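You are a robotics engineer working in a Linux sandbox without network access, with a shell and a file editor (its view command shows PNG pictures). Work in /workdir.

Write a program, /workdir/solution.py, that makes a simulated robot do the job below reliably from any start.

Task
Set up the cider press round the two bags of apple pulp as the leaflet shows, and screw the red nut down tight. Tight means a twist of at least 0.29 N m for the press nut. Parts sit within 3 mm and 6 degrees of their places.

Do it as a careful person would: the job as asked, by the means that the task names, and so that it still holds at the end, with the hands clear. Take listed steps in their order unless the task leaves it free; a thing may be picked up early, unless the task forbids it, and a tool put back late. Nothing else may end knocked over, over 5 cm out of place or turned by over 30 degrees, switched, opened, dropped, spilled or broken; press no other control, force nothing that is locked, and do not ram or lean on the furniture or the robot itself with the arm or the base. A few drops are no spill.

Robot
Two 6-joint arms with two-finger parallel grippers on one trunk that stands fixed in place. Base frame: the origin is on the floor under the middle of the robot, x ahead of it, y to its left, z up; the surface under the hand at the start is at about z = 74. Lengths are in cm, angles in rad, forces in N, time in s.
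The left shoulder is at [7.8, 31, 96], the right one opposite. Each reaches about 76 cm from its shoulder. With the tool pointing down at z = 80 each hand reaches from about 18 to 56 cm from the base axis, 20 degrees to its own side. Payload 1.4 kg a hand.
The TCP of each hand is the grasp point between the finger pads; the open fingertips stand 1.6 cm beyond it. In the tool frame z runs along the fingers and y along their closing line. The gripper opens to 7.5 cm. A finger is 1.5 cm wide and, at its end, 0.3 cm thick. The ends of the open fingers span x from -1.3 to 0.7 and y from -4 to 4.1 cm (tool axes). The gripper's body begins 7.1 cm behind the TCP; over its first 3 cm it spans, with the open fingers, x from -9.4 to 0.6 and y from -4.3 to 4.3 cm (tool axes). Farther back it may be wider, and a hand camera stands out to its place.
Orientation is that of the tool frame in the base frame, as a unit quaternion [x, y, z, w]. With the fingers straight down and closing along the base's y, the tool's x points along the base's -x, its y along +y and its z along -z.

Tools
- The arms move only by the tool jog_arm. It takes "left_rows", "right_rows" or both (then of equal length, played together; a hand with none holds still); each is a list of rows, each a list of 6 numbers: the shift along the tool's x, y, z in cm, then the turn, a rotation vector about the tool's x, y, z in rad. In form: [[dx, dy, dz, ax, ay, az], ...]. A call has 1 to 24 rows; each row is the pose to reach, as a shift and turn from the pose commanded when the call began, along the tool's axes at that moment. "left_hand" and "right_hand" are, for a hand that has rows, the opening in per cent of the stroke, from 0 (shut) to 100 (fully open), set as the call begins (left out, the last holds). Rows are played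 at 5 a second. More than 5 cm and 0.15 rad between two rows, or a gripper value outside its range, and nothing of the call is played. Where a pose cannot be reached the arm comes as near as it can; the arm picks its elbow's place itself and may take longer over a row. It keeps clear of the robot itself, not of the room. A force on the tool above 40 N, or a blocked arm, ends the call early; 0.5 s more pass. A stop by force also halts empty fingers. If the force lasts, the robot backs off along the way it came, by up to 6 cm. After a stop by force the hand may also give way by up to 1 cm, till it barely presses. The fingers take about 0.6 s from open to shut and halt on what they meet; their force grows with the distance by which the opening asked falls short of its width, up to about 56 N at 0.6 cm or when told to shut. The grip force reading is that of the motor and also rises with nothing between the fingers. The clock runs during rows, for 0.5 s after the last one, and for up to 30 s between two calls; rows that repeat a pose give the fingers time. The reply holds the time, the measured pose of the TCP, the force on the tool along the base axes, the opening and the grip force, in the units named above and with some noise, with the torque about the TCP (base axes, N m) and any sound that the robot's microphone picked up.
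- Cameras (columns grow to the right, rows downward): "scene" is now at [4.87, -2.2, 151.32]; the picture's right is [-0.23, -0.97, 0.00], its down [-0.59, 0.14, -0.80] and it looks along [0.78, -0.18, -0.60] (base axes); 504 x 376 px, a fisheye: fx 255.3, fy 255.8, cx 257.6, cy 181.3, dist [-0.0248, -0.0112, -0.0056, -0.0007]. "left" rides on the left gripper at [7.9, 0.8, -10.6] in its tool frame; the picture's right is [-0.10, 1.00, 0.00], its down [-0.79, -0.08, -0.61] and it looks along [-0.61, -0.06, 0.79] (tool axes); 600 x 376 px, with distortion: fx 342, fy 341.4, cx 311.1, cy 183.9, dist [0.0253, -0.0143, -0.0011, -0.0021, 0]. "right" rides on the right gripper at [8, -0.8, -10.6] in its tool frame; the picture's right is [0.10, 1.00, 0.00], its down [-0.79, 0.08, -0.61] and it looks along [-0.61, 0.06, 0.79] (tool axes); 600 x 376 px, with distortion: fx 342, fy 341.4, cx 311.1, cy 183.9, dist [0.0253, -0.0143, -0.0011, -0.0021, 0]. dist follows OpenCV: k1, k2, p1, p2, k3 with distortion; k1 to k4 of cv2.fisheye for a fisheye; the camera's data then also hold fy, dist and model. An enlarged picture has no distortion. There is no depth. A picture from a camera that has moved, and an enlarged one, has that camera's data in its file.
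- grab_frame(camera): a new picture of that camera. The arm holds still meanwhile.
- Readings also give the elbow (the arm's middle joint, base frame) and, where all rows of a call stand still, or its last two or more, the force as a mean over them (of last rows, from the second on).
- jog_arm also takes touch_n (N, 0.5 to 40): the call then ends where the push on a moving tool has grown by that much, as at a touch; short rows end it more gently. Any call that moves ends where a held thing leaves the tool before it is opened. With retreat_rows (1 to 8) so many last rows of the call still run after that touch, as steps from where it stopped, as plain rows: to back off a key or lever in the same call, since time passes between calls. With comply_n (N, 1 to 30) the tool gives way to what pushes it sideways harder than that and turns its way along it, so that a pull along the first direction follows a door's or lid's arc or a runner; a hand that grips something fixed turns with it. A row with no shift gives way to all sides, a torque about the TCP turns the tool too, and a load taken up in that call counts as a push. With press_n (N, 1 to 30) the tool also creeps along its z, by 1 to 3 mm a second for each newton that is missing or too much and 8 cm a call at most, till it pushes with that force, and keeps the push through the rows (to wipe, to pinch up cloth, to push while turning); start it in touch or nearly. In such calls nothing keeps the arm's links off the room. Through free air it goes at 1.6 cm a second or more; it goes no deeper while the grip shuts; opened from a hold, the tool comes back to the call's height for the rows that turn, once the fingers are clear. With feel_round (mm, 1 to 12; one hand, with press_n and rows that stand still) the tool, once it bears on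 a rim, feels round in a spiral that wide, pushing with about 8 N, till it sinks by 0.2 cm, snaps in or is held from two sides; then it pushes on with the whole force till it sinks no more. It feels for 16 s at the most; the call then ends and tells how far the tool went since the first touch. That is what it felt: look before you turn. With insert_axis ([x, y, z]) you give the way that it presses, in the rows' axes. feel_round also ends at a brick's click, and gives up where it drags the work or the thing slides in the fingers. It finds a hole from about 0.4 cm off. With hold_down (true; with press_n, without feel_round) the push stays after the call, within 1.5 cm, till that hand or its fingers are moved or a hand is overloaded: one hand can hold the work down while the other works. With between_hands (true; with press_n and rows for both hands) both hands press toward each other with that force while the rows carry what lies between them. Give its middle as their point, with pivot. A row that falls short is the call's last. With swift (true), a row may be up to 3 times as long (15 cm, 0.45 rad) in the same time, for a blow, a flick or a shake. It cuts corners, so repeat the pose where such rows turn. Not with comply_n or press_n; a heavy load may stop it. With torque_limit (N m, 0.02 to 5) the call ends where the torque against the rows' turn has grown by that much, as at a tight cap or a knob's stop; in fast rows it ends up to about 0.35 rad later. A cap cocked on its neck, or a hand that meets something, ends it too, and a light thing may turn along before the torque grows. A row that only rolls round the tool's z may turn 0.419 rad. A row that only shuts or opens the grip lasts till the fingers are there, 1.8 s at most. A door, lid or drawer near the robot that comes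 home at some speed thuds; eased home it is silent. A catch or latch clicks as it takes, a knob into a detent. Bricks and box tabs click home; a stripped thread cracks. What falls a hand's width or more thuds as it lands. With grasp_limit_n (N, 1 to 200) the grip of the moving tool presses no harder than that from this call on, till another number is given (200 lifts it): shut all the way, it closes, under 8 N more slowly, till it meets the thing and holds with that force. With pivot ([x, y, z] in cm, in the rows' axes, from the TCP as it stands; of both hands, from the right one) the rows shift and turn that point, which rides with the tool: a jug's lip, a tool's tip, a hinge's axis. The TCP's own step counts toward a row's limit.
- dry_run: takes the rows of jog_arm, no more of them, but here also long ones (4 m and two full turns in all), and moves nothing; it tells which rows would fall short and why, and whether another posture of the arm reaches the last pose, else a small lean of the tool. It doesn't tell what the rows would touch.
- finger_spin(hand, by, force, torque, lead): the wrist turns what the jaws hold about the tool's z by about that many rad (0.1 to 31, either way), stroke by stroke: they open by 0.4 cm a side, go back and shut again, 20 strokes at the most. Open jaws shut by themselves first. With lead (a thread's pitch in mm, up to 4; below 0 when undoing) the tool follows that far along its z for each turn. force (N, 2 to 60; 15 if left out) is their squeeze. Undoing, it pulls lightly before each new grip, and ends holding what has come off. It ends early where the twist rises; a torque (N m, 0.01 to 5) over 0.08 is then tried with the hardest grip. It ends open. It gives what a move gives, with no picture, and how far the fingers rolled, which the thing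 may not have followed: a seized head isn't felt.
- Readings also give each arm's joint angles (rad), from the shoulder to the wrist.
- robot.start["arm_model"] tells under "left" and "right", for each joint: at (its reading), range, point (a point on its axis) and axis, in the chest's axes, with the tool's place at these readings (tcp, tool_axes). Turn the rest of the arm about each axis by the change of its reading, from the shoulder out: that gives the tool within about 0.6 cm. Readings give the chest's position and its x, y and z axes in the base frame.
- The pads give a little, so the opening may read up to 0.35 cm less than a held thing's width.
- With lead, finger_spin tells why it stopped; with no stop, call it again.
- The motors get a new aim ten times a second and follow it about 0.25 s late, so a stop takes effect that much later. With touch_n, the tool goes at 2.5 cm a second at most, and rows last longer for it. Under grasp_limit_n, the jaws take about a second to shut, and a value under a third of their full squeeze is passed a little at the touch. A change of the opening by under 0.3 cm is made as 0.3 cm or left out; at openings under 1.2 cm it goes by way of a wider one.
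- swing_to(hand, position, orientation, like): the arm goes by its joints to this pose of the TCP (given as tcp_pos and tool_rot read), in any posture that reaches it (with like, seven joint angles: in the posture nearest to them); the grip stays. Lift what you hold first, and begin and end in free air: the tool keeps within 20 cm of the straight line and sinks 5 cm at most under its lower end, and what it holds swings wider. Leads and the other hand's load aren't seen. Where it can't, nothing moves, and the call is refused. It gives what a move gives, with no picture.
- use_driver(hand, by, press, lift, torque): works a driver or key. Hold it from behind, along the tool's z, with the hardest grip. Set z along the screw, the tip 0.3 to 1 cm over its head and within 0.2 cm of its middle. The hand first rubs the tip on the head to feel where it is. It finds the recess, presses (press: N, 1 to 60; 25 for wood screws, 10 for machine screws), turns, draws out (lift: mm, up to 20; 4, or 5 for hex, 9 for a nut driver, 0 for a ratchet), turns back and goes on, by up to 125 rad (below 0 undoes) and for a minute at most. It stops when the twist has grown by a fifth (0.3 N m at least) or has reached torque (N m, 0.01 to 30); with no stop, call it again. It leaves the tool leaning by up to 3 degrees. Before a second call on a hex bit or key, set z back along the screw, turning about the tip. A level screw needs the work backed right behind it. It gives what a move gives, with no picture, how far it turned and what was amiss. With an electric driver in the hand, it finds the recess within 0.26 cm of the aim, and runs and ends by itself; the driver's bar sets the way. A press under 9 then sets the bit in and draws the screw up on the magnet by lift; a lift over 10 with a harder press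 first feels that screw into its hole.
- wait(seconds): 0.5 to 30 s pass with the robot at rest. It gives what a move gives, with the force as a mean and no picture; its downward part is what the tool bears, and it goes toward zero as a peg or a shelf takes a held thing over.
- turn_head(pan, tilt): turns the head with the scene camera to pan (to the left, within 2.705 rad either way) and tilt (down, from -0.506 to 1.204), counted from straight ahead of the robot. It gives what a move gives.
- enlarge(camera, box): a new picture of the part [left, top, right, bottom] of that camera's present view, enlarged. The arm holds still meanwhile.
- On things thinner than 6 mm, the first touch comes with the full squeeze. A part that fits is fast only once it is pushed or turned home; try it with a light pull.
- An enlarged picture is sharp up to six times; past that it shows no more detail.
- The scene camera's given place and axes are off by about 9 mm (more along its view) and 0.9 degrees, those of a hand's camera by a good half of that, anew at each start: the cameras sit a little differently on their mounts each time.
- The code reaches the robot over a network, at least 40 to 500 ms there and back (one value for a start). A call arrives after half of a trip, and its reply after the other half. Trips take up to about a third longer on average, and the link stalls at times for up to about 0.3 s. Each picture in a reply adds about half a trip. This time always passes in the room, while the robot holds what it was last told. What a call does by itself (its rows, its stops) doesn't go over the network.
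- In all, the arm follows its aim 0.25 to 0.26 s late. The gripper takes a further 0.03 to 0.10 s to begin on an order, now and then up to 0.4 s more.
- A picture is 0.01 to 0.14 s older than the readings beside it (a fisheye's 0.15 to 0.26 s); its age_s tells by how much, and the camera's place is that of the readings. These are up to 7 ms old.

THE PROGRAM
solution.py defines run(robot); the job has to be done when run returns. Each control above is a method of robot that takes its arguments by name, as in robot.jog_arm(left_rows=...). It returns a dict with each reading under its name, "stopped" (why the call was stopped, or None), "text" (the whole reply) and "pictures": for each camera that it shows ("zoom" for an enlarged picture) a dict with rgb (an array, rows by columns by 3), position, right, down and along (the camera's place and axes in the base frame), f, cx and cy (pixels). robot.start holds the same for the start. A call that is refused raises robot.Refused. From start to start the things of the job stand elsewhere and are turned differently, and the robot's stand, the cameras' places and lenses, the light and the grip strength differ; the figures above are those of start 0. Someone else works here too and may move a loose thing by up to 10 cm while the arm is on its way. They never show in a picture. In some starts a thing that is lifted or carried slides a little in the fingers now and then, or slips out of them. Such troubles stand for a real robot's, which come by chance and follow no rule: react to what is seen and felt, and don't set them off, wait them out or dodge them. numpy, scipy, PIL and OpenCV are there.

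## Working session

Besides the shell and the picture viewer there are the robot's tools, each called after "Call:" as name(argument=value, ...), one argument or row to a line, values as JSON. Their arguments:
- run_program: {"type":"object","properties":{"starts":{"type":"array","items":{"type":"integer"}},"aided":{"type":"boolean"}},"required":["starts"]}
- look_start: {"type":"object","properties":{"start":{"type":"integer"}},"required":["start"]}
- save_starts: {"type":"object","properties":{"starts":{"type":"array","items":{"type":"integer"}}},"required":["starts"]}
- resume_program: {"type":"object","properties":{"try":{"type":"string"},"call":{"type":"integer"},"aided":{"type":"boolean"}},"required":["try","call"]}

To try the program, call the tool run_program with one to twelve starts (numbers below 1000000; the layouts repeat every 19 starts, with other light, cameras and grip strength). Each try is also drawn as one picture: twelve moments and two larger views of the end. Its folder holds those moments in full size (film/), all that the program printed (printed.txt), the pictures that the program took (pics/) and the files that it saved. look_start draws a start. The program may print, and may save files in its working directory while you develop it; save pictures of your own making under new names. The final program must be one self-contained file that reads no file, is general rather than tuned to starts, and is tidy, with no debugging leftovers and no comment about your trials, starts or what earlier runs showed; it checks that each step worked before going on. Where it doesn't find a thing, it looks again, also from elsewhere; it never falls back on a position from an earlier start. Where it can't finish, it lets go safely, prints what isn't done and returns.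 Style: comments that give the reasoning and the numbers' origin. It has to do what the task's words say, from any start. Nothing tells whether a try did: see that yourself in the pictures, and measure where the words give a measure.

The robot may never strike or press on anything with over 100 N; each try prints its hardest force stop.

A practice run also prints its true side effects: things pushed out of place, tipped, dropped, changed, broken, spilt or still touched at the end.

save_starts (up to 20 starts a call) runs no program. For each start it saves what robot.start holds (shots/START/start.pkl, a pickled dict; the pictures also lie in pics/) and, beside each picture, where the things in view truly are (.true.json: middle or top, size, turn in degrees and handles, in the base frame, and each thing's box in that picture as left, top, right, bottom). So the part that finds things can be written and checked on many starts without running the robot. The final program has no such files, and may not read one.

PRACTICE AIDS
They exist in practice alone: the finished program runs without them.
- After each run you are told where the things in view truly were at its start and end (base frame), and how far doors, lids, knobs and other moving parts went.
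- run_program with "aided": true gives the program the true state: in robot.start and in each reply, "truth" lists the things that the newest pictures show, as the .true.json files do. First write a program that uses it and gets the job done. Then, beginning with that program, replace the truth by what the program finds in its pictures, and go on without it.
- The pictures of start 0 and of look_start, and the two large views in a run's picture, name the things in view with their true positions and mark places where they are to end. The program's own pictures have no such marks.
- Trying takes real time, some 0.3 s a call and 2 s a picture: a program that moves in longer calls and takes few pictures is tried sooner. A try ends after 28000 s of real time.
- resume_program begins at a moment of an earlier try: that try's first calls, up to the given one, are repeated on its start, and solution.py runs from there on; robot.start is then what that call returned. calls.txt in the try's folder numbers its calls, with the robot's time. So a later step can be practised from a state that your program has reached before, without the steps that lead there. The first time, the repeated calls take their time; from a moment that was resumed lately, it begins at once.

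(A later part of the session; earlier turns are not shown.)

```bash
cd /workdir; cat src/a_geom.py src/b_view.py src/c_parts.py
```

```text
import functools
import itertools

import cv2
import numpy as np
from scipy.spatial import ConvexHull
from scipy.spatial.transform import Rotation

# --------------------------------------------------------------------------
# Poses: 4 x 4 matrices, lengths in cm
# --------------------------------------------------------------------------

EX, EY, EZ = np.eye(3)
rad = np.radians


def unit(v):
    v = np.asarray(v, float)
    return v / np.maximum(np.linalg.norm(v, axis=-1, keepdims=True), 1e-12)


def dot(a, b):
    return (a * b).sum(-1)


def rot(vector):
    shape = np.shape(vector)
    return Rotation.from_rotvec(np.reshape(vector, (-1, 3))).as_matrix().reshape(shape + (3,))


def rot_vector(R):
    return Rotation.from_matrix(R.reshape(-1, 3, 3)).as_rotvec().reshape(R.shape[:-1])


def pose(R=np.eye(3), p=(0, 0, 0)):
    """One pose, or a stack of them if R or p is a stack."""
    R, p = np.asarray(R, float), np.asarray(p, float)
    T = np.zeros(np.broadcast_shapes(R.shape[:-2], p.shape[:-1]) + (4, 4))
    T[..., :3, :3], T[..., :3, 3], T[..., 3, 3] = R, p, 1
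    return T


def shift(x=0.0, y=0.0, z=0.0):
    return pose(p=(x, y, z))


def turned(about_x=0.0, about_y=0.0, about_z=0.0):
    """A turn by a rotation vector in degrees."""
    return pose(rot(rad([about_x, about_y, about_z])))


def flat(x=0.0, y=0.0, z=0.0, yaw=0.0):
    return pose(rot(yaw * EZ), (x, y, z))


def inv(T):
    R = np.swapaxes(T[..., :3, :3], -1, -2)
    return pose(R, -(R @ T[..., :3, 3:])[..., 0])


def apply(T, points):
    return points @ np.swapaxes(T[..., :3, :3], -1, -2) + T[..., None, :3, 3]


def to_row(T):
    """A pose as shift and rotation vector, the form of a jog_arm row."""
    return np.concatenate([T[..., :3, 3], rot_vector(T[..., :3, :3])], -1)


def from_row(row):
    row = np.asarray(row, float)
    return pose(rot(row[..., 3:]), row[..., :3])


def between(A, B, fractions):
    """Poses on the straight way from A to B."""
    return A @ from_row(np.multiply.outer(fractions, to_row(inv(A) @ B)))


def gap(A, B):
    """Distance (cm) and angle (rad) between two poses."""
    row = to_row(inv(A) @ B)
    return np.linalg.norm(row[..., :3], axis=-1), np.linalg.norm(row[..., 3:], axis=-1)


def yaw_of(T):
    return np.arctan2(T[1, 0], T[0, 0])


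def tilt_of(T):
    return np.arccos(np.clip(T[2, 2], -1, 1))


def wrap(angle):
    return (angle + np.pi) % (2 * np.pi) - np.pi


# --------------------------------------------------------------------------
# Shapes: solids for sight lines and clearance, edges for matching pictures
# --------------------------------------------------------------------------

def in_box(points, low, high):
    """The indices of the points in a box; heights are tested first, as they rule out most."""
    near = np.flatnonzero(points[:, 2] < high[2])
    return near[((points[near] > low) & (points[near] < high)).all(1)]


class Solid:
    """Planes (normal . x <= offset), cut by a cylinder and bored by another, both about local z."""

    def __init__(self, normals, offsets, frame, bounds, outer=None, bore=None):
        self.normals, self.offsets = np.array(normals, float), np.array(offsets, float)
        self.to_local, self.outer, self.bore = inv(frame), outer, bore
        self.corners = apply(frame, np.array(list(itertools.product(*zip(*bounds)))))
        self.low, self.high = self.corners.min(0), self.corners.max(0)

    def distance(self, points):
        """Signed distance; exact for boxes and cylinders, too small off the corners of a hull."""
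        p = points @ self.to_local[:3, :3].T + self.to_local[:3, 3]
        d = self.normals @ p.T - self.offsets[:, None]
        if len(d) > 6:
            return d.max(0)
        if self.outer:
            d = np.vstack([d, np.hypot(p[:, 0], p[:, 1]) - self.outer])
        if self.bore:
            d = np.vstack([d, self.bore - np.hypot(p[:, 0], p[:, 1])])
        return np.sqrt((np.maximum(d, 0) ** 2).sum(0)) + np.minimum(d.max(0), 0)

    def entry(self, eye, rays):
        """The multiple of each ray at which it first meets the solid (inf: never)."""
        o = self.to_local[:3, :3] @ eye + self.to_local[:3, 3]
        v = rays @ self.to_local[:3, :3].T
        speed = self.normals @ v.T + 1e-12
        t = (self.offsets - self.normals @ o)[:, None] / speed
        near = np.where(speed < 0, t, 0).max(0).clip(0)
        far = np.where(speed > 0, t, np.inf).min(0)

        def cylinder(radius):
            a, b = v[:, 0] ** 2 + v[:, 1] ** 2 + 1e-12, v[:, :2] @ o[:2]
            half = np.sqrt(np.maximum(b * b - a * (o[:2] @ o[:2] - radius ** 2), 0))
            return (-b - half) / a, (-b + half) / a

        if self.outer:
            first, last = cylinder(self.outer)
            near, far = np.maximum(near, first), np.minimum(far, last)
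        if self.bore:
            first, last = cylinder(self.bore)
            near = np.where((near >= first) & (near < last), last, near)
        return np.where(near < far, near, np.inf)


class Shape:
    """A rigid thing, built up from boxes, cylinders and hulls.

    An edge sample holds a point, the edge's direction, the normals of the two faces
    that meet there, the radius to which it is rounded, and whether it shows as a
    crease too or only as an outline. A rounded edge's point lies on the rounding's
    axis, so that the side of a cylinder is just an edge with a large radius. Its shade
    tells whether the first face is known to be lighter (1) or darker (-1) than what adjoins it.
    """

    def __init__(self, spacing=0.3):
        self.spacing, self.shade = spacing, 0
        self.solids, self.samples, self.surface = [], [], []

    def _edge(self, frame, points, along, face_a, face_b, radius, crease):
        R, ones = frame[:3, :3], np.ones((len(points), 1))
        self.samples.append(np.hstack(
            [apply(frame, points)] + [ones * v @ R.T for v in (along, face_a, face_b)]
            + [ones * radius, ones * crease, ones * self.shade]))

    def _steps(self, length):
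        n = max(1, int(length / self.spacing + 0.613))
        return (np.arange(n)[:, None] + 0.5) / n

    def line(self, a, b, face_a, face_b, radius=0.0, crease=True, frame=np.eye(4)):
        a, b = np.array(a, float), np.array(b, float)
        points = a + (b - a) * self._steps(np.linalg.norm(b - a))
        self._edge(frame, points, unit(b - a), face_a, face_b, radius, crease)

    def arc(self, r, z, up, out=1, span=(0, 2 * np.pi), radius=0.0, crease=True, frame=np.eye(4)):
        """The rim between a flat face (up = +-1) and a round one (out = -1 for a bore)."""
        a = span[0] + (span[1] - span[0]) * self._steps(r * (span[1] - span[0]))
        radial = np.cos(a) * EX + np.sin(a) * EY
        points = radial * (r - out * radius) + (z - up * radius) * EZ
        self._edge(frame, points, np.cross(EZ, radial), up * EZ, out * radial, radius, crease)

    def sides(self, r, z0, z1, span=(0, 2 * np.pi), frame=np.eye(4)):
        """The outline of a cylinder's wall, in four sectors."""
        a = np.linspace(*span, 5)[:, None] + 1e-3
        radial = np.cos(a) * EX + np.sin(a) * EY
        for n0, n1 in zip(radial, radial[1:]):
            self.line(z0 * EZ, z1 * EZ, n0, n1, r, False, frame)

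    def box(self, low, high, radius=0.0, bore=None, frame=np.eye(4), edges="all"):
        low, high = np.array(low, float), np.array(high, float)
        self.solids.append(Solid(np.r_[np.eye(3), -np.eye(3)], np.r_[high, -low], frame, (low, high), bore=bore))
        middle, half = (low + high) / 2, (high - low) / 2 - radius
        for k, si, sj in itertools.product(range(3), (-1, 1), (-1, 1)):
            along, ni, nj = np.eye(3)[k], si * np.eye(3)[k - 1], sj * np.eye(3)[k - 2]
            if edges == "all" or (edges == "top" and (ni + nj)[2] > 0):
                point = middle + (ni + nj) * half
                self.line(point - along * half, point + along * half, ni, nj, radius, True, frame)
        if bore:
            self.arc(bore, high[2], 1, -1, frame=frame)
            self.arc(bore, low[2], -1, -1, frame=frame)
        return self

    def cylinder(self, r, z0, z1, bore=None, radius=0.0, frame=np.eye(4), rims=(-1, 1)):
        self.solids.append(Solid([EZ, -EZ], [z1, -z0], frame, ((-r, -r, z0), (r, r, z1)), r, bore))
        for up in rims:
            self.arc(r, z1 if up > 0 else z0, up, radius=radius, frame=frame)
            if bore:
                self.arc(bore, z1 if up > 0 else z0, up, -1, frame=frame)
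        if rims:
            self.sides(r, z0 + radius, z1 - radius, frame=frame)
        return self

    def half_disc(self, r, chord, z0, z1, frame=np.eye(4)):
        """The part of a cylinder beyond the plane y = chord."""
        self.solids.append(Solid([EZ, -EZ, -EY], [z1, -z0, -chord], frame, ((-r, chord, z0), (r, r, z1)), r))
        a = np.arcsin(chord / r)
        x = r * np.cos(a)
        for s, z in ((-1, z0), (1, z1)):
            self.arc(r, z, s, span=(a, np.pi - a), frame=frame)
            self.line((-x, chord, z), (x, chord, z), s * EZ, -EY, frame=frame)
            self.line((s * x, chord, z0), (s * x, chord, z1), -EY, (s * x / r, chord / r, 0), frame=frame)
        self.sides(r, z0, z1, (a, np.pi - a), frame)
        return self

    def hull(self, corners):
        hull = ConvexHull(np.reshape(corners, (-1, 3)))
        planes = np.unique(hull.equations.round(3), axis=0)
        self.solids.append(Solid(planes[:, :3], -planes[:, 3], np.eye(4), (hull.min_bound, hull.max_bound)))
        return self

    def loft(self, rings, creases=(), levels=None):
        """The edges of a skin over rings of corners, which follow each other along z.

        creases: the corners whose edges show as lines; levels: the rings that make edges.
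        """
        rings = np.array(rings, float)
        following = np.roll(rings, -1, axis=1)
        faces = unit(np.cross(following[1:] - rings[:-1], rings[1:] - following[:-1]))
        faces *= np.sign(dot(faces, rings[:-1] - rings[:-1].mean(1, keepdims=True)).sum())
        cap = np.ones_like(faces[:1]) * EZ * np.sign(rings[-1, 0, 2] - rings[0, 0, 2])
        capped = np.concatenate([-cap, faces, cap])
        for i, j in np.ndindex(rings.shape[:2]):
            if i < len(faces):
                self.line(rings[i, j], rings[i + 1, j], faces[i, j - 1], faces[i, j], crease=j in creases)
            if levels is None or i in levels:
                self.line(rings[i, j], following[i, j], capped[i, j], capped[i + 1, j], crease=False)
        return self

    def finish(self, reach):
        """reach: the radius about the origin within which the whole shape lies."""
        self.reach = reach
        self.corners = np.vstack([solid.corners for solid in self.solids])
        self.edges = np.vstack(self.samples) if self.samples else np.zeros((0, 15))
        return self

    def distance(self, points, within=np.inf):
        """Signed distance of each point, as far as it is under `within`."""
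        nearest = np.full(len(points), float(within))
        for solid in self.solids:
            near = in_box(points, solid.low - within, solid.high + within)
            nearest[near] = np.minimum(nearest[near], solid.distance(points[near]))
        return nearest

    def entry(self, eye, rays):
        hit = np.full(len(rays), np.inf)
        near = np.linalg.norm(np.cross(unit(rays), eye), axis=1) < self.reach
        if near.any():
            hit[near] = np.min([solid.entry(eye, rays[near]) for solid in self.solids], axis=0)
        return hit


class Node:
    """A frame in the tree of things: its pose in its parent's frame, and perhaps a shape.

    doubt: for a part, the spread within which its pose is known.
    quality: how well it explained the picture in which it was found, from 0 to 1.
    stigma: a cost for each time that taking it has failed, so that others are tried first.
    """

    def __init__(self, T, parent=None, shape=None, kind=None):
        self.T, self.parent, self.kind = T, parent, kind
        self.doubt, self.quality, self.stigma = None, 1.0, 0.0
        self.shape = shape or (kind and kind.shape)

    @property
    def world(self):
        return self.T if self.parent is None else self.parent.world @ self.T

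    def place(self, T):
        self.T = T if self.parent is None else inv(self.parent.world) @ T

    def hang_on(self, parent):
        T, self.parent = self.world, parent
        self.place(T)

    def rides_on(self, other):
        return self is other or (self.parent is not None and self.parent.rides_on(other))


# --------------------------------------------------------------------------
# Pictures, and fitting shapes to the edges in them
# --------------------------------------------------------------------------

DIRECTIONS = 12     # edge directions told apart in the coarse search, 15 degrees each


def camera_pose(picture):
    axes = np.array([picture["right"], picture["down"], picture["along"]]).T
    return pose(Rotation.from_matrix(axes).as_matrix(), picture["position"])


def sample(image, uv):
    """Bilinear values of an image at pixel places of any shape."""
    places = uv.reshape(-1, 2).astype(np.float32)
    padded = np.resize(places, (len(places) // 1000 + 1, 1000, 2))   # remap limits each side's length
    values = cv2.remap(image, padded, None, cv2.INTER_LINEAR, borderMode=cv2.BORDER_REPLICATE)
    return values.reshape((-1,) + image.shape[2:])[:len(places)].reshape(uv.shape[:-1] + image.shape[2:])


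class View:
    """A picture freed of distortion, with its edges, taken by the camera at a node."""

    def __init__(self, picture, camera):
        self.camera = camera
        self.f = np.array([picture["f"], picture.get("fy", picture["f"])])
        self.centre = np.array([picture["cx"], picture["cy"]])
        rgb = picture["rgb"]
        if picture.get("model") == "radial":
            K = np.array([[self.f[0], 0, self.centre[0]], [0, self.f[1], self.centre[1]], [0, 0, 1]])
            maps = cv2.initUndistortRectifyMap(K, np.array(picture["dist"]), None, K,
                                               rgb.shape[1::-1], cv2.CV_32FC1)
            rgb = cv2.remap(rgb, *maps, cv2.INTER_CUBIC, borderMode=cv2.BORDER_REPLICATE)
        self.rgb, self.size = rgb, np.array(rgb.shape[1::-1])
        self.smooth = cv2.GaussianBlur(rgb.astype(np.float32), (0, 0), 0.9)
        self._find_edges()

    def _find_edges(self):
        # The root of the brightness evens out edges in light and in shadow. Colour
        # differences count double: they tell things apart, where shadows change only brightness.
        r, g, b = np.moveaxis(np.sqrt(self.smooth + 10), 2, 0)
        channels = np.dstack([(r + g + b) / 3, (r - b), (r + b) / 2 - g])
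        self.dx = cv2.Scharr(channels, cv2.CV_32F, 1, 0) / 32
        self.dy = cv2.Scharr(channels, cv2.CV_32F, 0, 1) / 32
        xx, yy, xy = dot(self.dx, self.dx), dot(self.dy, self.dy), dot(self.dx, self.dy)
        xx, yy, xy = (cv2.GaussianBlur(m, (0, 0), 0.7) for m in (xx, yy, xy))
< truncated lines 352-508 >
...and about its own axes (one sigma).

    With the node's pose T in some frame given, the numbers are meant along that frame's
    axes instead, and with a pivot, the turns are about that point of the frame.
    """
    sigmas = np.r_[np.ones(3) * shift_cm, rad(np.ones(3) * turn_deg)]
    motions = np.eye(6)
    if pivot is not None:
        motions[:3, 3:] = np.cross(np.eye(3), T[:3, 3] - pivot).T
    return (np.kron(np.eye(2), T[:3, :3].T) @ motions * sigmas)[:, sigmas > 0]


def root(covariance):
    """The spread that has this covariance."""
    values, vectors = np.linalg.eigh(covariance)
    return (vectors * np.sqrt(values.clip(0)))[:, values > 1e-10]


def search(outlines, node, prior, tries=1500):
    """Moves a node to where its outlines best lie on edges, anywhere within the prior.

    Random poses are scored, the best kept and varied, with ever less slack.
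    """
    outlines = [o for o in outlines if len(o.index)]
    total = sum(len(o.index) for o in outlines)
    if total < 8:
        return
    rng = np.random.default_rng(0)
    thin = max(1, round(total / 250))
    motions = [(o.motion(node)[::thin] @ prior).astype(np.float32) for o in outlines]
    pixels = np.sqrt(np.mean(np.concatenate(motions) ** 2) * 2 * prior.shape[1])
    best, scale = np.zeros((1, prior.shape[1])), 1.2
    while True:
        slack = max(1.2, 0.22 * scale * pixels)
        tried = best[rng.integers(len(best), size=tries)] + scale * rng.normal(size=(tries, prior.shape[1]))
        tried = np.r_[best, tried].astype(np.float32)
        score = np.zeros(len(tried))
        for o, motion in zip(outlines, motions):
            uv = o.uv[::thin].astype(np.float32) + np.tensordot(tried, motion, (1, 2))
            score += (1 / (1 + (o.view.edge_distance(uv, o.normals[::thin]) / slack) ** 2)).sum(1)
        score = score * thin / total - 0.004 * (tried ** 2).sum(1)
        best = tried[np.argsort(-score)[:40]]
        if scale * pixels < 1.5:
            break
        scale *= 0.62
    node.T = node.T @ from_row(prior @ best[0])
    for o in outlines:
        o.update()


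def refine(outlines, priors, means=None, windows=(3.0, 2.0, 1.5, 1.2, 1.0)):
    """Least-squares fit of several nodes at once; returns each node's remaining covariance.

    priors maps a node to its spread, means to the pose about which that spread holds.
    """
    outlines = [o for o in outlines if len(o.index)]
    nodes = list(priors)
    ends = np.cumsum([priors[n].shape[1] for n in nodes])
    state = np.concatenate([np.linalg.pinv(priors[n]) @ to_row(inv((means or {}).get(n, n.T)) @ n.T)
                            for n in nodes])
    for window in windows:
        information, pull = np.eye(len(state)), -state
        for o in outlines:
            offset, weight = o.match(window)
            # Neighbouring samples share their errors, so each counts as if good to 1.5 px only.
            weight = weight / (1 + (offset / (0.7 * window)) ** 2) ** 2 / 1.5 ** 2
            J = np.hstack([dot(np.swapaxes(o.motion(n) @ priors[n], 1, 2), o.normals[:, None])
                           for n in nodes])
            information += J.T @ (J * weight[:, None])
            pull += J.T @ (offset * weight)
        step = np.linalg.solve(information, pull)
        state = state + step
        for node, part in zip(nodes, np.split(step, ends[:-1])):
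            node.T = node.T @ from_row(priors[node] @ part)
        for o in outlines:
            o.update()
    covariance = np.linalg.inv(information)
    return {n: priors[n] @ covariance[b - priors[n].shape[1]:b, b - priors[n].shape[1]:b] @ priors[n].T
            for n, b in zip(nodes, ends)}


def agreement(outlines):
    """The share of the samples that lie on an edge, and how many samples there are."""
    found = np.concatenate([o.found() for o in outlines] + [np.zeros(0, bool)])
    return (found.mean() if len(found) else 0.0), len(found)


# --------------------------------------------------------------------------
# The parts of the press. Their sizes are fitted to enlarged pictures of them;
# each part's origin is the middle of its box, with z up as it sits in the press.
# --------------------------------------------------------------------------

TABLE = 74.0            # the table's top
TRAY = TABLE + 0.4      # the floor of the trays
PAN_FLOOR = 3.3         # heights in the pan's frame: origin on the table under the spindle,
SLOT_TOP = 4.82         # y towards the tab
SPINDLE_TOP = 19.7
THREAD_START = 18.95     # where the nut's underside comes to rest before it is turned
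SLOT_RING = 7.12        # the middle of the slots, from the spindle


def pan_shape():
    s = Shape(0.4)
    s.cylinder(11.2, 0, PAN_FLOOR - 0.02, rims=()).cylinder(11.23, PAN_FLOOR, 5.09, bore=10.89, rims=())
    s.arc(11.23, 5.09, 1)
    s.arc(10.89, 5.09, 1, -1)
    s.shade = 1
    for k in range(10):
        frame = flat(yaw=rad(36 * k))
        for y in (SLOT_RING - 0.8, SLOT_RING + 0.8):
            s.box((-1.7, y - 0.13, PAN_FLOOR), (1.7, y + 0.13, SLOT_TOP), frame=frame, edges=None)
            for side in (-1, 1):    # blur makes a bright wall look a little thicker than it is
                s.line((-1.7, y + side * 0.17, SLOT_TOP), (1.7, y + side * 0.17, SLOT_TOP),
                       EZ, side * EY, frame=frame)
        s.box((-0.35, 6.83, PAN_FLOOR), (0.35, 8.16, SLOT_TOP), frame=flat(yaw=rad(36 * k + 18)), edges="top")
    s.shade = 0
    s.cylinder(0.7, PAN_FLOOR, SPINDLE_TOP - 0.4, rims=(-1,))
    s.cylinder(0.56, SPINDLE_TOP - 0.4, SPINDLE_TOP, rims=(1,))
    s.box((-2.22, 11.1, 4.5), (2.22, 13.05, 4.9), edges="top")
    s.cylinder(0.65, 11.2, 13.0, frame=pose(rot(np.pi / 2 * EX), (0, 0, 3.94)), rims=(1,))
    return s.finish(21)


def bag_shape():
    """A round cushion, cut flat 1 cm from its axis and domed above and below."""
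    rings = []
    for z, r, chord in ((0, 4.2, 2.2), (0.45, 5.62, 1.12), (1.45, 5.82, 1.0),
                        (5.0, 5.85, 0.98), (6.2, 5.7, 1.13), (6.5, 4.2, 2.2)):
        a = np.linspace(np.arcsin(chord / r), np.pi - np.arcsin(chord / r), 13)
        rings.append(np.c_[0.985 * r * np.cos(a), r * np.sin(a) - 3.4, np.full(13, z - 3.25)])
    return Shape(0.4).loft(rings[1:-1]).hull(rings).finish(7.5)


def hoop_shape():
    s = Shape(0.4)
    s.cylinder(8.45, 0.6, 0.9, bore=6.89, rims=(1,)).cylinder(8.45, -0.9, 0.9, bore=8.1, rims=())
    s.arc(8.45, -0.9, -1)
    return s.finish(8.6)


def board_shape():
    s = Shape().half_disc(6.26, 0.9, -0.75, 0.75, frame=shift(y=-3.55))
    return s.box((-0.81, -1.7, 0.75), (0.81, 1.72, 2.55), 0.08).finish(7)


def nut_shape():
    s = Shape(0.2).cylinder(1.66, -1.38, 1.38, bore=0.755)
    for side in (-1, 1):
        s.cylinder(0.545, 1.6, 4.95, radius=0.2, frame=pose(rot(side * np.pi / 2 * EY), 0.52 * EZ), rims=(1,))
    return s.finish(5.2)


def box_shape(size, radius=0.0, bore=None):
    half = np.array(size) / 2
    return Shape().box(-half, half, radius, bore).finish(np.linalg.norm(half))


def surface_points(shape, spacing=0.45):
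    """Points on a shape's edges, about evenly spread: they stand for it in clearance tests."""
    E = shape.edges
    points = E[:, :3] + unit(E[:, 6:9] + E[:, 9:12]) * E[:, 12:13]
    return points[np.unique(np.rint(points / spacing), axis=0, return_index=True)[1]]


PAD = np.array([-0.3, 0.0, 0.9])    # the middle of the finger pads, in the tool's frame


def pinches(width, axis, sites, frames=(np.eye(4),)):
    """Grips that close along an axis of the part: the tool's pose on it, the width, and a cost.

    sites: where the pads' middle may lie, each with its cost. The fingers may come from all round.
    """
    grips = []
    for frame, (*site, cost), y, angle in itertools.product(frames, sites, (axis, -axis), rad(np.arange(0, 360, 12))):
        z = rot(angle * axis) @ -(EZ if abs(axis[2]) < 0.5 else EX)
        grips.append((frame @ pose(np.c_[np.cross(y, z), y, z], site) @ shift(*-PAD), width, cost))
    return grips


def ring(step):
    return [turned(about_z=angle) for angle in np.arange(0, 360, step)]


class Kind:
    """What is known of one sort of part.

    colour: which of a view's colour masks its pixels pass.
    rests: the ways it can lie, the usual one first, each with the angle after which it looks the same again.
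    alike: the turns that leave it as it is.
    squeeze: the grip force for it, N.
    hollow: whether one looks through it at its middle.
    sunk: the level up to which a holder may hide it while it stands.
    """

    def __init__(self, name, count, shape, colour, rests, alike=(np.eye(4),), grips=(),
                 squeeze=200, hollow=False, sunk=None):
        self.name, self.count, self.shape, self.colour = name, count, shape, colour
        self.rests = [(shift(z=height) @ turned(*turn), period) for turn, height, period in rests]
        self.alike, self.squeeze, self.hollow, self.sunk = np.array(alike), squeeze, hollow, sunk
        self.points = surface_points(shape)
        if grips:
            self.grips, self.widths, self.costs = map(np.array, zip(*grips))


UPRIGHT, ON_FRONT, ON_SIDE, UPSIDE_DOWN = (0, 0, 0), (90, 0, 0), (0, 90, 0), (180, 0, 0)
BOX_TURNS = [np.eye(4), turned(180, 0, 0), turned(0, 180, 0), turned(0, 0, 180)]
BOTH_ENDS = [np.eye(4), turned(0, 0, 180)]

PAN = Kind("pan", 1, pan_shape(), "red", [], hollow=True,
           grips=[grip for grip in pinches(0.34, EY, [(0, 11.06, 4.75, 0)], ring(9)) if grip[0][2, 2] < -0.7])
BAG = Kind("bag", 2, bag_shape(), "pale", [(UPRIGHT, 3.25, 360), (ON_FRONT, 2.4, 180)],
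           [np.eye(4), turned(0, 180, 0)],
           grips=[grip for x, width in ((0, 4.85), (1.2, 4.8), (2.2, 4.6), (3.0, 4.3), (3.6, 3.95))
                  for grip in pinches(width, EY, [(side * x, width / 2 - 2.4, z, 0.5 * x + 0.4 * z)
                                                  for side in {1, -1 if x else 1} for z in (0.9, 1.6)],
                                      [np.eye(4), turned(0, 180, 0)])])
STAVE = Kind("stave", 10, box_shape((3.45, 1.2, 9.0), 0.15), "wood",
             [(UPRIGHT, 4.5, 180), (ON_FRONT, 0.6, 180), (ON_SIDE, 1.725, 180)], BOX_TURNS,
             pinches(1.2, EY, [(0, 0, 3.2, 0), (-0.8, 0, 3.6, 0.5), (0.8, 0, 3.6, 0.5)], BOX_TURNS[:2])
             + pinches(3.45, EX, [(0, 0, 3.4, 1.0), (0, 0, 3.9, 1.5), (0, 0.35, 2.8, 2), (0, -0.35, 2.8, 2)],
                       BOX_TURNS[:2]),
             sunk=TRAY + 1.4)
HOOP = Kind("hoop", 1, hoop_shape(), "grey", [(UPRIGHT, 0.9, 1)], ring(20),
            pinches(1.56, EY, [(0, 7.67, 0.6, 0)], ring(20)), hollow=True)
BOARD = Kind("half board", 2, board_shape(), "pale", [(UPRIGHT, 0.75, 360)],
             grips=pinches(1.62, EX, [(0, 0, 1.85, 0), (0, -0.9, 1.85, 0.4), (0, 0.9, 1.85, 0.6),
                                      (0, 0, 2.2, 1.0), (0, -0.8, 2.2, 1.2)])
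             + pinches(3.42, EY, [(0, 0, 1.85, 0.8)]))
BLOCK = Kind("block", 2, box_shape((2.4, 8.57, 3.0), 0.08), "wood",
             [(UPRIGHT, 1.5, 180), (ON_SIDE, 1.2, 180)], BOX_TURNS,
             pinches(2.4, EX, [(0, y, z, 0.2 * y + z - 0.4) for y in (0, 2, 3.3) for z in (0.4, 1.1)], BOX_TURNS)
             + pinches(3.0, EZ, [(0, y, 0, 1.0) for y in (-3, 0, 3)]))
CROSS = Kind("drilled block", 1, box_shape((10.4, 4.04, 2.15), bore=0.785), "pale",
             [(UPRIGHT, 1.075, 180), (ON_FRONT, 2.02, 180)], BOX_TURNS,
             pinches(4.04, EY, [(x, 0, 0.15, 0.3 * x) for x in (0, 2.2, 4.0)], BOX_TURNS)
             + pinches(2.15, EZ, [(x, 0, 0, 1.0) for x in (-3, 3)]), hollow=True)
WASHER = Kind("washer", 1, Shape(0.2).cylinder(1.98, -0.465, 0.465, bore=0.78).finish(2.1), "grey",
              [(UPRIGHT, 0.465, 1)], ring(20), pinches(3.96, EY, [(0, 0, 0.45, 0), (0, 0, 0.6, 0.5)], ring(20)[:9]),
              hollow=True)
NUT = Kind("nut", 1, nut_shape(), "red", [(UPRIGHT, 1.38, 180)], BOTH_ENDS,
           [(turned(about_z=skew) @ T, width, abs(skew) / 30) for skew in (0, -15, 15, -28, 28)
            for T, width, _ in pinches(3.32, EY, [(0, 0, 0.2, 0)])], hollow=True)
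KINDS = (HOOP, BAG, BOARD, CROSS, BLOCK, STAVE, NUT, WASHER)


class Place:
    """Where a part is to go, in the frame of `base`.

    way_in: offsets in the place's own axes, by which the part comes to stand just over its seat.
    guided: whether a slot or the spindle leads it from there on.
    drop: how far over its seat it may be let go.
    graze: by how much the fingers may come closer to the press than is usual.
    turns: the turns of the part that will do.
    """

    def __init__(self, kind, T, way_in, base=None, guided=False, drop=0.0, graze=0.0, turns=None):
        self.kind, self.T, self.way_in, self.base = kind, T, way_in, base
        self.guided, self.drop, self.graze = guided, drop, graze
        self.turns = kind.alike if turns is None else np.array(turns)
        self.thing = None

    @property
    def world(self):
        return self.T if self.base is None else self.base.world @ self.T

    def error(self, thing):
        """How far (cm) and by what angle a thing is off this place."""
        offset = inv(self.world) @ thing.world
        angle = tilt_of(offset) if len(self.turns) > 4 else gap(self.turns, offset)[1].min()
        return np.linalg.norm(offset[:3, 3]), angle


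def leaflet_steps(pan):
    """The leaflet's steps 2 to 10, each a list of places; step 1 is the pan itself.

    Each part stands on the one before it, so the heights add up from the pan's floor.
    """
    bags, boards, blocks, cross, washer = PAN_FLOOR + np.cumsum([0, 6.45, 1.5, 3.0, 2.15])

    def places(kind, angles, x, y, z, *way_in, **options):
        return [Place(kind, turned(about_z=angle) @ shift(x, y, z), way_in, pan, **options) for angle in angles]

    def on_spindle(kind, foot, **options):
        rise = SPINDLE_TOP - foot
        return places(kind, [0], 0, 0, foot + kind.rests[0][0][2, 3], (0, 0, rise + 1.5), (0, 0, rise + 0.4),
                      guided=True, **options)

    def staves(first):
        rise = SLOT_TOP - PAN_FLOOR
        return places(STAVE, first + 36 * np.arange(5), 0, SLOT_RING, PAN_FLOOR + 4.5,
                      (0, 2.0, rise + 1.8), (0, 0, rise + 0.45), guided=True)

    return [places(BAG, (0, 180), 0, 3.4, bags + 3.25, (0, 1.5, 3.8), (0, 0, 2.3), (0, 0, 0.6)),
            staves(0), staves(180),
            # The inner finger would land on a stave, so the hoop is let go once its skirt has hold of them.
            places(HOOP, [0], 0, 0, PAN_FLOOR + 8.4, (0, 0, 10.8), (0, 0, 2.1), guided=True, drop=0.9),
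            # Behind the spindle, a board can only be reached with the spindle between the fingers.
            places(BOARD, (0, 180), 0, 3.52, boards + 0.75, (0, 1.5, 4.4), (0, 0, 3.3), (0, 0, 0.9), drop=0.3, graze=0.3),
            places(BLOCK, (0, 180), 2.8, 0, blocks + 1.5, (0.7, 0, 3.4), (0, 0, 2.2), (0, 0, 0.6), graze=0.2),
            on_spindle(CROSS, cross), on_spindle(WASHER, washer),
            on_spindle(NUT, THREAD_START, turns=ring(20))]
```

```bash
cd /workdir; sed -n 48,210p src/b_view.py
```

```text
        xx, yy, xy = (cv2.GaussianBlur(m, (0, 0), 0.7) for m in (xx, yy, xy))
        strength = np.sqrt(np.hypot(xx - yy, 2 * xy))
        angle = np.arctan2(2 * xy, xx - yy) / 2
        # Most of a picture is plain, so its lower quartile of gradients measures the grain.
        self.floor = max(0.05, 3.0 * float(np.percentile(strength, 25)))
        grid = np.dstack(np.meshgrid(*(np.arange(n, dtype=np.float32) for n in self.size)))
        step = np.dstack([np.cos(angle), np.sin(angle)])
        # On a mottled surface, such as the bags' cloth, an edge has to stand out from the mottling.
        mottling = cv2.medianBlur((40 * np.minimum(strength / self.floor, 1.5)).astype(np.uint8), 15) / 40
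        ridge = strength > self.floor * np.maximum(1, 2.3 * mottling)
        for side in (-1, 1):
            ridge &= strength >= cv2.remap(strength, grid + side * step, None, cv2.INTER_LINEAR)
        self.ridge, self.angle = ridge, angle

    def distances(self):
        """For each edge direction, every pixel's distance to the nearest such edge."""
        maps = []
        for k in range(DIRECTIONS):
            alike = np.cos(2 * (self.angle - k * np.pi / DIRECTIONS)) > np.cos(2 * rad(17))
            maps.append(cv2.distanceTransform((~(self.ridge & alike)).astype(np.uint8), cv2.DIST_L2, 3))
        return np.array(maps).ravel()

    def colours(self):
        """Coarse colour masks. They are taken relative to the table's wood, which cancels a colour cast."""
        r, g, b = np.moveaxis(np.log(self.smooth + 8), 2, 0)
        wood = (r - b > 0.35) & (r - 2 * g + b < 0.25) & (g > 4.2)
        r, g, b = (c - np.median(c[wood] if wood.any() else c) for c in (r, g, b))
        warmth, redness = r - b, r - 2 * g + b
        masks = dict(red=redness > 0.35, wood=(warmth > -0.33) & (redness < 0.3),
                     table=(np.abs(warmth) < 0.33) & (np.abs(redness) < 0.22),
                     pale=(warmth < 0.15) & ((warmth > -0.72) | (g > 0.6)) & (g > -0.9), grey=(warmth < -0.35) & (g < 0.4))
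        return {name: mask.ravel() for name, mask in masks.items()}

    def pixel(self, uv):
        u, v = ((uv[..., k] + 0.5).astype(np.int32).clip(0, self.size[k] - 1) for k in (0, 1))
        return v * int(self.size[0]) + u

    def edge_distance(self, uv, normals):
        k = np.rint(np.arctan2(normals[..., 1], normals[..., 0]) * DIRECTIONS / np.pi).astype(int)
        return self.distances.take(k % DIRECTIONS * self.size.prod() + self.pixel(uv))

    def in_picture(self, p):
        """The pixels of points that are given in the camera's frame."""
        depth = np.maximum(p[..., 2], 0.5)
        return np.stack([p[..., k] / depth * float(self.f[k]) + float(self.centre[k]) for k in (0, 1)], -1)

    def project(self, points):
        return self.in_picture(apply(inv(self.camera.world), points))

    def rays(self, uv):
        xy = (uv - self.centre) / self.f
        return np.concatenate([xy, np.ones_like(xy[..., :1])], -1) @ self.camera.world[:3, :3].T

    def on_level(self, uv, z):
        """Where the sight lines through these pixels meet the level z."""
        eye, rays = self.camera.world[:3, 3], self.rays(uv)
        return eye + rays * ((z - eye[2]) / rays[..., 2:])

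    def inside(self, uv, margin=3):
        return ((uv > margin) & (uv < self.size - 1 - margin)).all(-1)

    def first_hit(self, rays, bodies):
        """For each ray, how far it gets, and which of the bodies stops it (-1: none)."""
        eye = self.camera.world[:3, 3]
        hits = [np.full(len(rays), 1e9)]
        for body in bodies:
            local = inv(body.world)
            hits.append(body.shape.entry(local[:3, :3] @ eye + local[:3, 3], rays @ local[:3, :3].T))
        return np.min(hits, axis=0), np.argmin(hits, axis=0) - 1


class Outline:
    """The edge samples of one body that show in one view."""

    def __init__(self, view, body, blockers, clip=True):
        self.view, self.body = view, body
        self.index = np.arange(len(body.shape.edges))
        keep = self.update() & (view.inside(self.uv) | (not clip))
        if body.kind and body.kind.sunk:
            keep &= self.points[:, 2] > body.kind.sunk * (abs(body.world[2, 2]) > 0.9)
        if keep.any():
            # The solids have sharp edges, which stand 0.41 radii proud of rounded ones. The test
            # is made outside them, so that no edge hides behind its own faces.
            proud = 0.05 + 0.45 * np.minimum(body.shape.edges[:, 12:13], 1.0)
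            rays = (self.points + proud * self.outward - view.camera.world[:3, 3])[keep]
            reach, _ = view.first_hit(rays, blockers)
            keep[keep] = reach > 1 - 0.1 / np.linalg.norm(rays, axis=1)
        self.index = self.index[keep]
        self.update()

    def update(self):
        """Projects the samples anew; returns which of them face the camera."""
        view, T, E = self.view, self.body.world, self.body.shape.edges[self.index]
        camera = view.camera.world
        axis = apply(T, E[:, :3])
        along, face_a, face_b = (E[:, k:k + 3] @ T[:3, :3].T for k in (3, 6, 9))
        sight = unit(axis - camera[:3, 3])
        radius = E[:, 12:13]
        lean = radius[:, 0] / np.linalg.norm(axis - camera[:3, 3], axis=1)
        front_a, front_b = dot(face_a, sight) < -lean, dot(face_b, sight) < -lean
        self.silhouette = front_a != front_b
        middle, across = unit(face_a + face_b), np.cross(along, sight)
        side = unit(across) * np.sign(dot(across, middle))[:, None]
        self.outward = np.where(self.silhouette[:, None], side, middle)
        self.points = axis + radius * self.outward
        p = apply(inv(camera), self.points)
        depth = np.maximum(p[:, 2:], 1e-3)
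        self.uv = p[:, :2] / depth * view.f + view.centre
        # slope: pixels moved for each cm that a point moves in the world
        self.slope = (camera[:3, :2].T - (p[:, :2] / depth)[..., None] * camera[:3, 2]) \
            * (view.f / depth)[..., None]
        tangent = unit(dot(self.slope, along[:, None]))
        self.normals = tangent[:, ::-1] * [1, -1]
        away = np.where(self.silhouette[:, None], side, face_b)
        self.normals *= np.where(dot(self.normals, dot(self.slope, away[:, None])) < 0, -1, 1)[:, None]
        self.shade = E[:, 14]
        seen = self.silhouette | (front_a & front_b & (E[:, 13] > 0))
        return seen & (p[:, 2] > 2) & (np.linalg.norm(across, axis=1) > 0.25)

    def motion(self, node):
        """Pixels that each sample moves for a small shift and turn of a node, in its own axes."""
        sign = int(self.body.rides_on(node)) - int(self.view.camera.rides_on(node))
        T = node.world
        lever = np.cross((self.points - T[:3, 3])[:, None], self.slope)
        return sign * np.concatenate([self.slope @ T[:3, :3], lever @ T[:3, :3]], -1)

    def match(self, window):
        """The offset (px) along each normal to the best edge within about `window`, and its weight."""
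        view = self.view
        steps = np.arange(-np.ceil(2 * window + 1), np.ceil(2 * window + 1) + 0.1, 0.5)
        uv = self.uv[:, None] + self.normals[:, None] * steps[:, None]
        dx, dy = sample(view.dx, uv), sample(view.dy, uv)
        nx, ny = self.normals[:, 0, None, None], self.normals[:, 1, None, None]
        rise = dx * nx + dy * ny
        across = np.linalg.norm(rise, axis=-1)
        along = np.linalg.norm(dx * ny - dy * nx, axis=-1)
        before, here, after = across[:, :-2], across[:, 1:-1], across[:, 2:]
        peak = (here >= before) & (here > after) & (here > view.floor) & (along[:, 1:-1] < 0.6 * here)
        # Shade is judged in green, in which steel and the red pan differ most.
        peak &= (rise[:, 1:-1, 0] - rise[:, 1:-1, 2] * 2 / 3) * self.shade[:, None] <= 0
        merit = peak * here / (here + 3 * view.floor) * np.exp(-0.5 * (steps[1:-1] / window) ** 2)
        rows, best = np.arange(len(uv)), merit.argmax(1)
        a, b, c = before[rows, best], here[rows, best], after[rows, best]
        offset = steps[1:-1][best] + 0.25 * ((a - c) / np.minimum(a - 2 * b + c, -1e-9)).clip(-1, 1)
        return offset, peak[rows, best] * b / (b + view.floor)

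    def found(self, within=1.5):
        """Which samples have an edge of the picture right on them."""
        if not len(self.index):
            return np.zeros(0, bool)
        offset, weight = self.match(within)
        return (weight > 0) & (np.abs(offset) < within)


def spread(shift_cm, turn_deg, T=np.eye(4), pivot=None):
    """A prior: how far a node may be off, along and about its own axes (one sigma).

    With the node's pose T in some frame given, the numbers are meant along that frame's
    axes instead, and with a pivot, the turns are about that point of the frame.
    """
    sigmas = np.r_[np.ones(3) * shift_cm, rad(np.ones(3) * turn_deg)]
```

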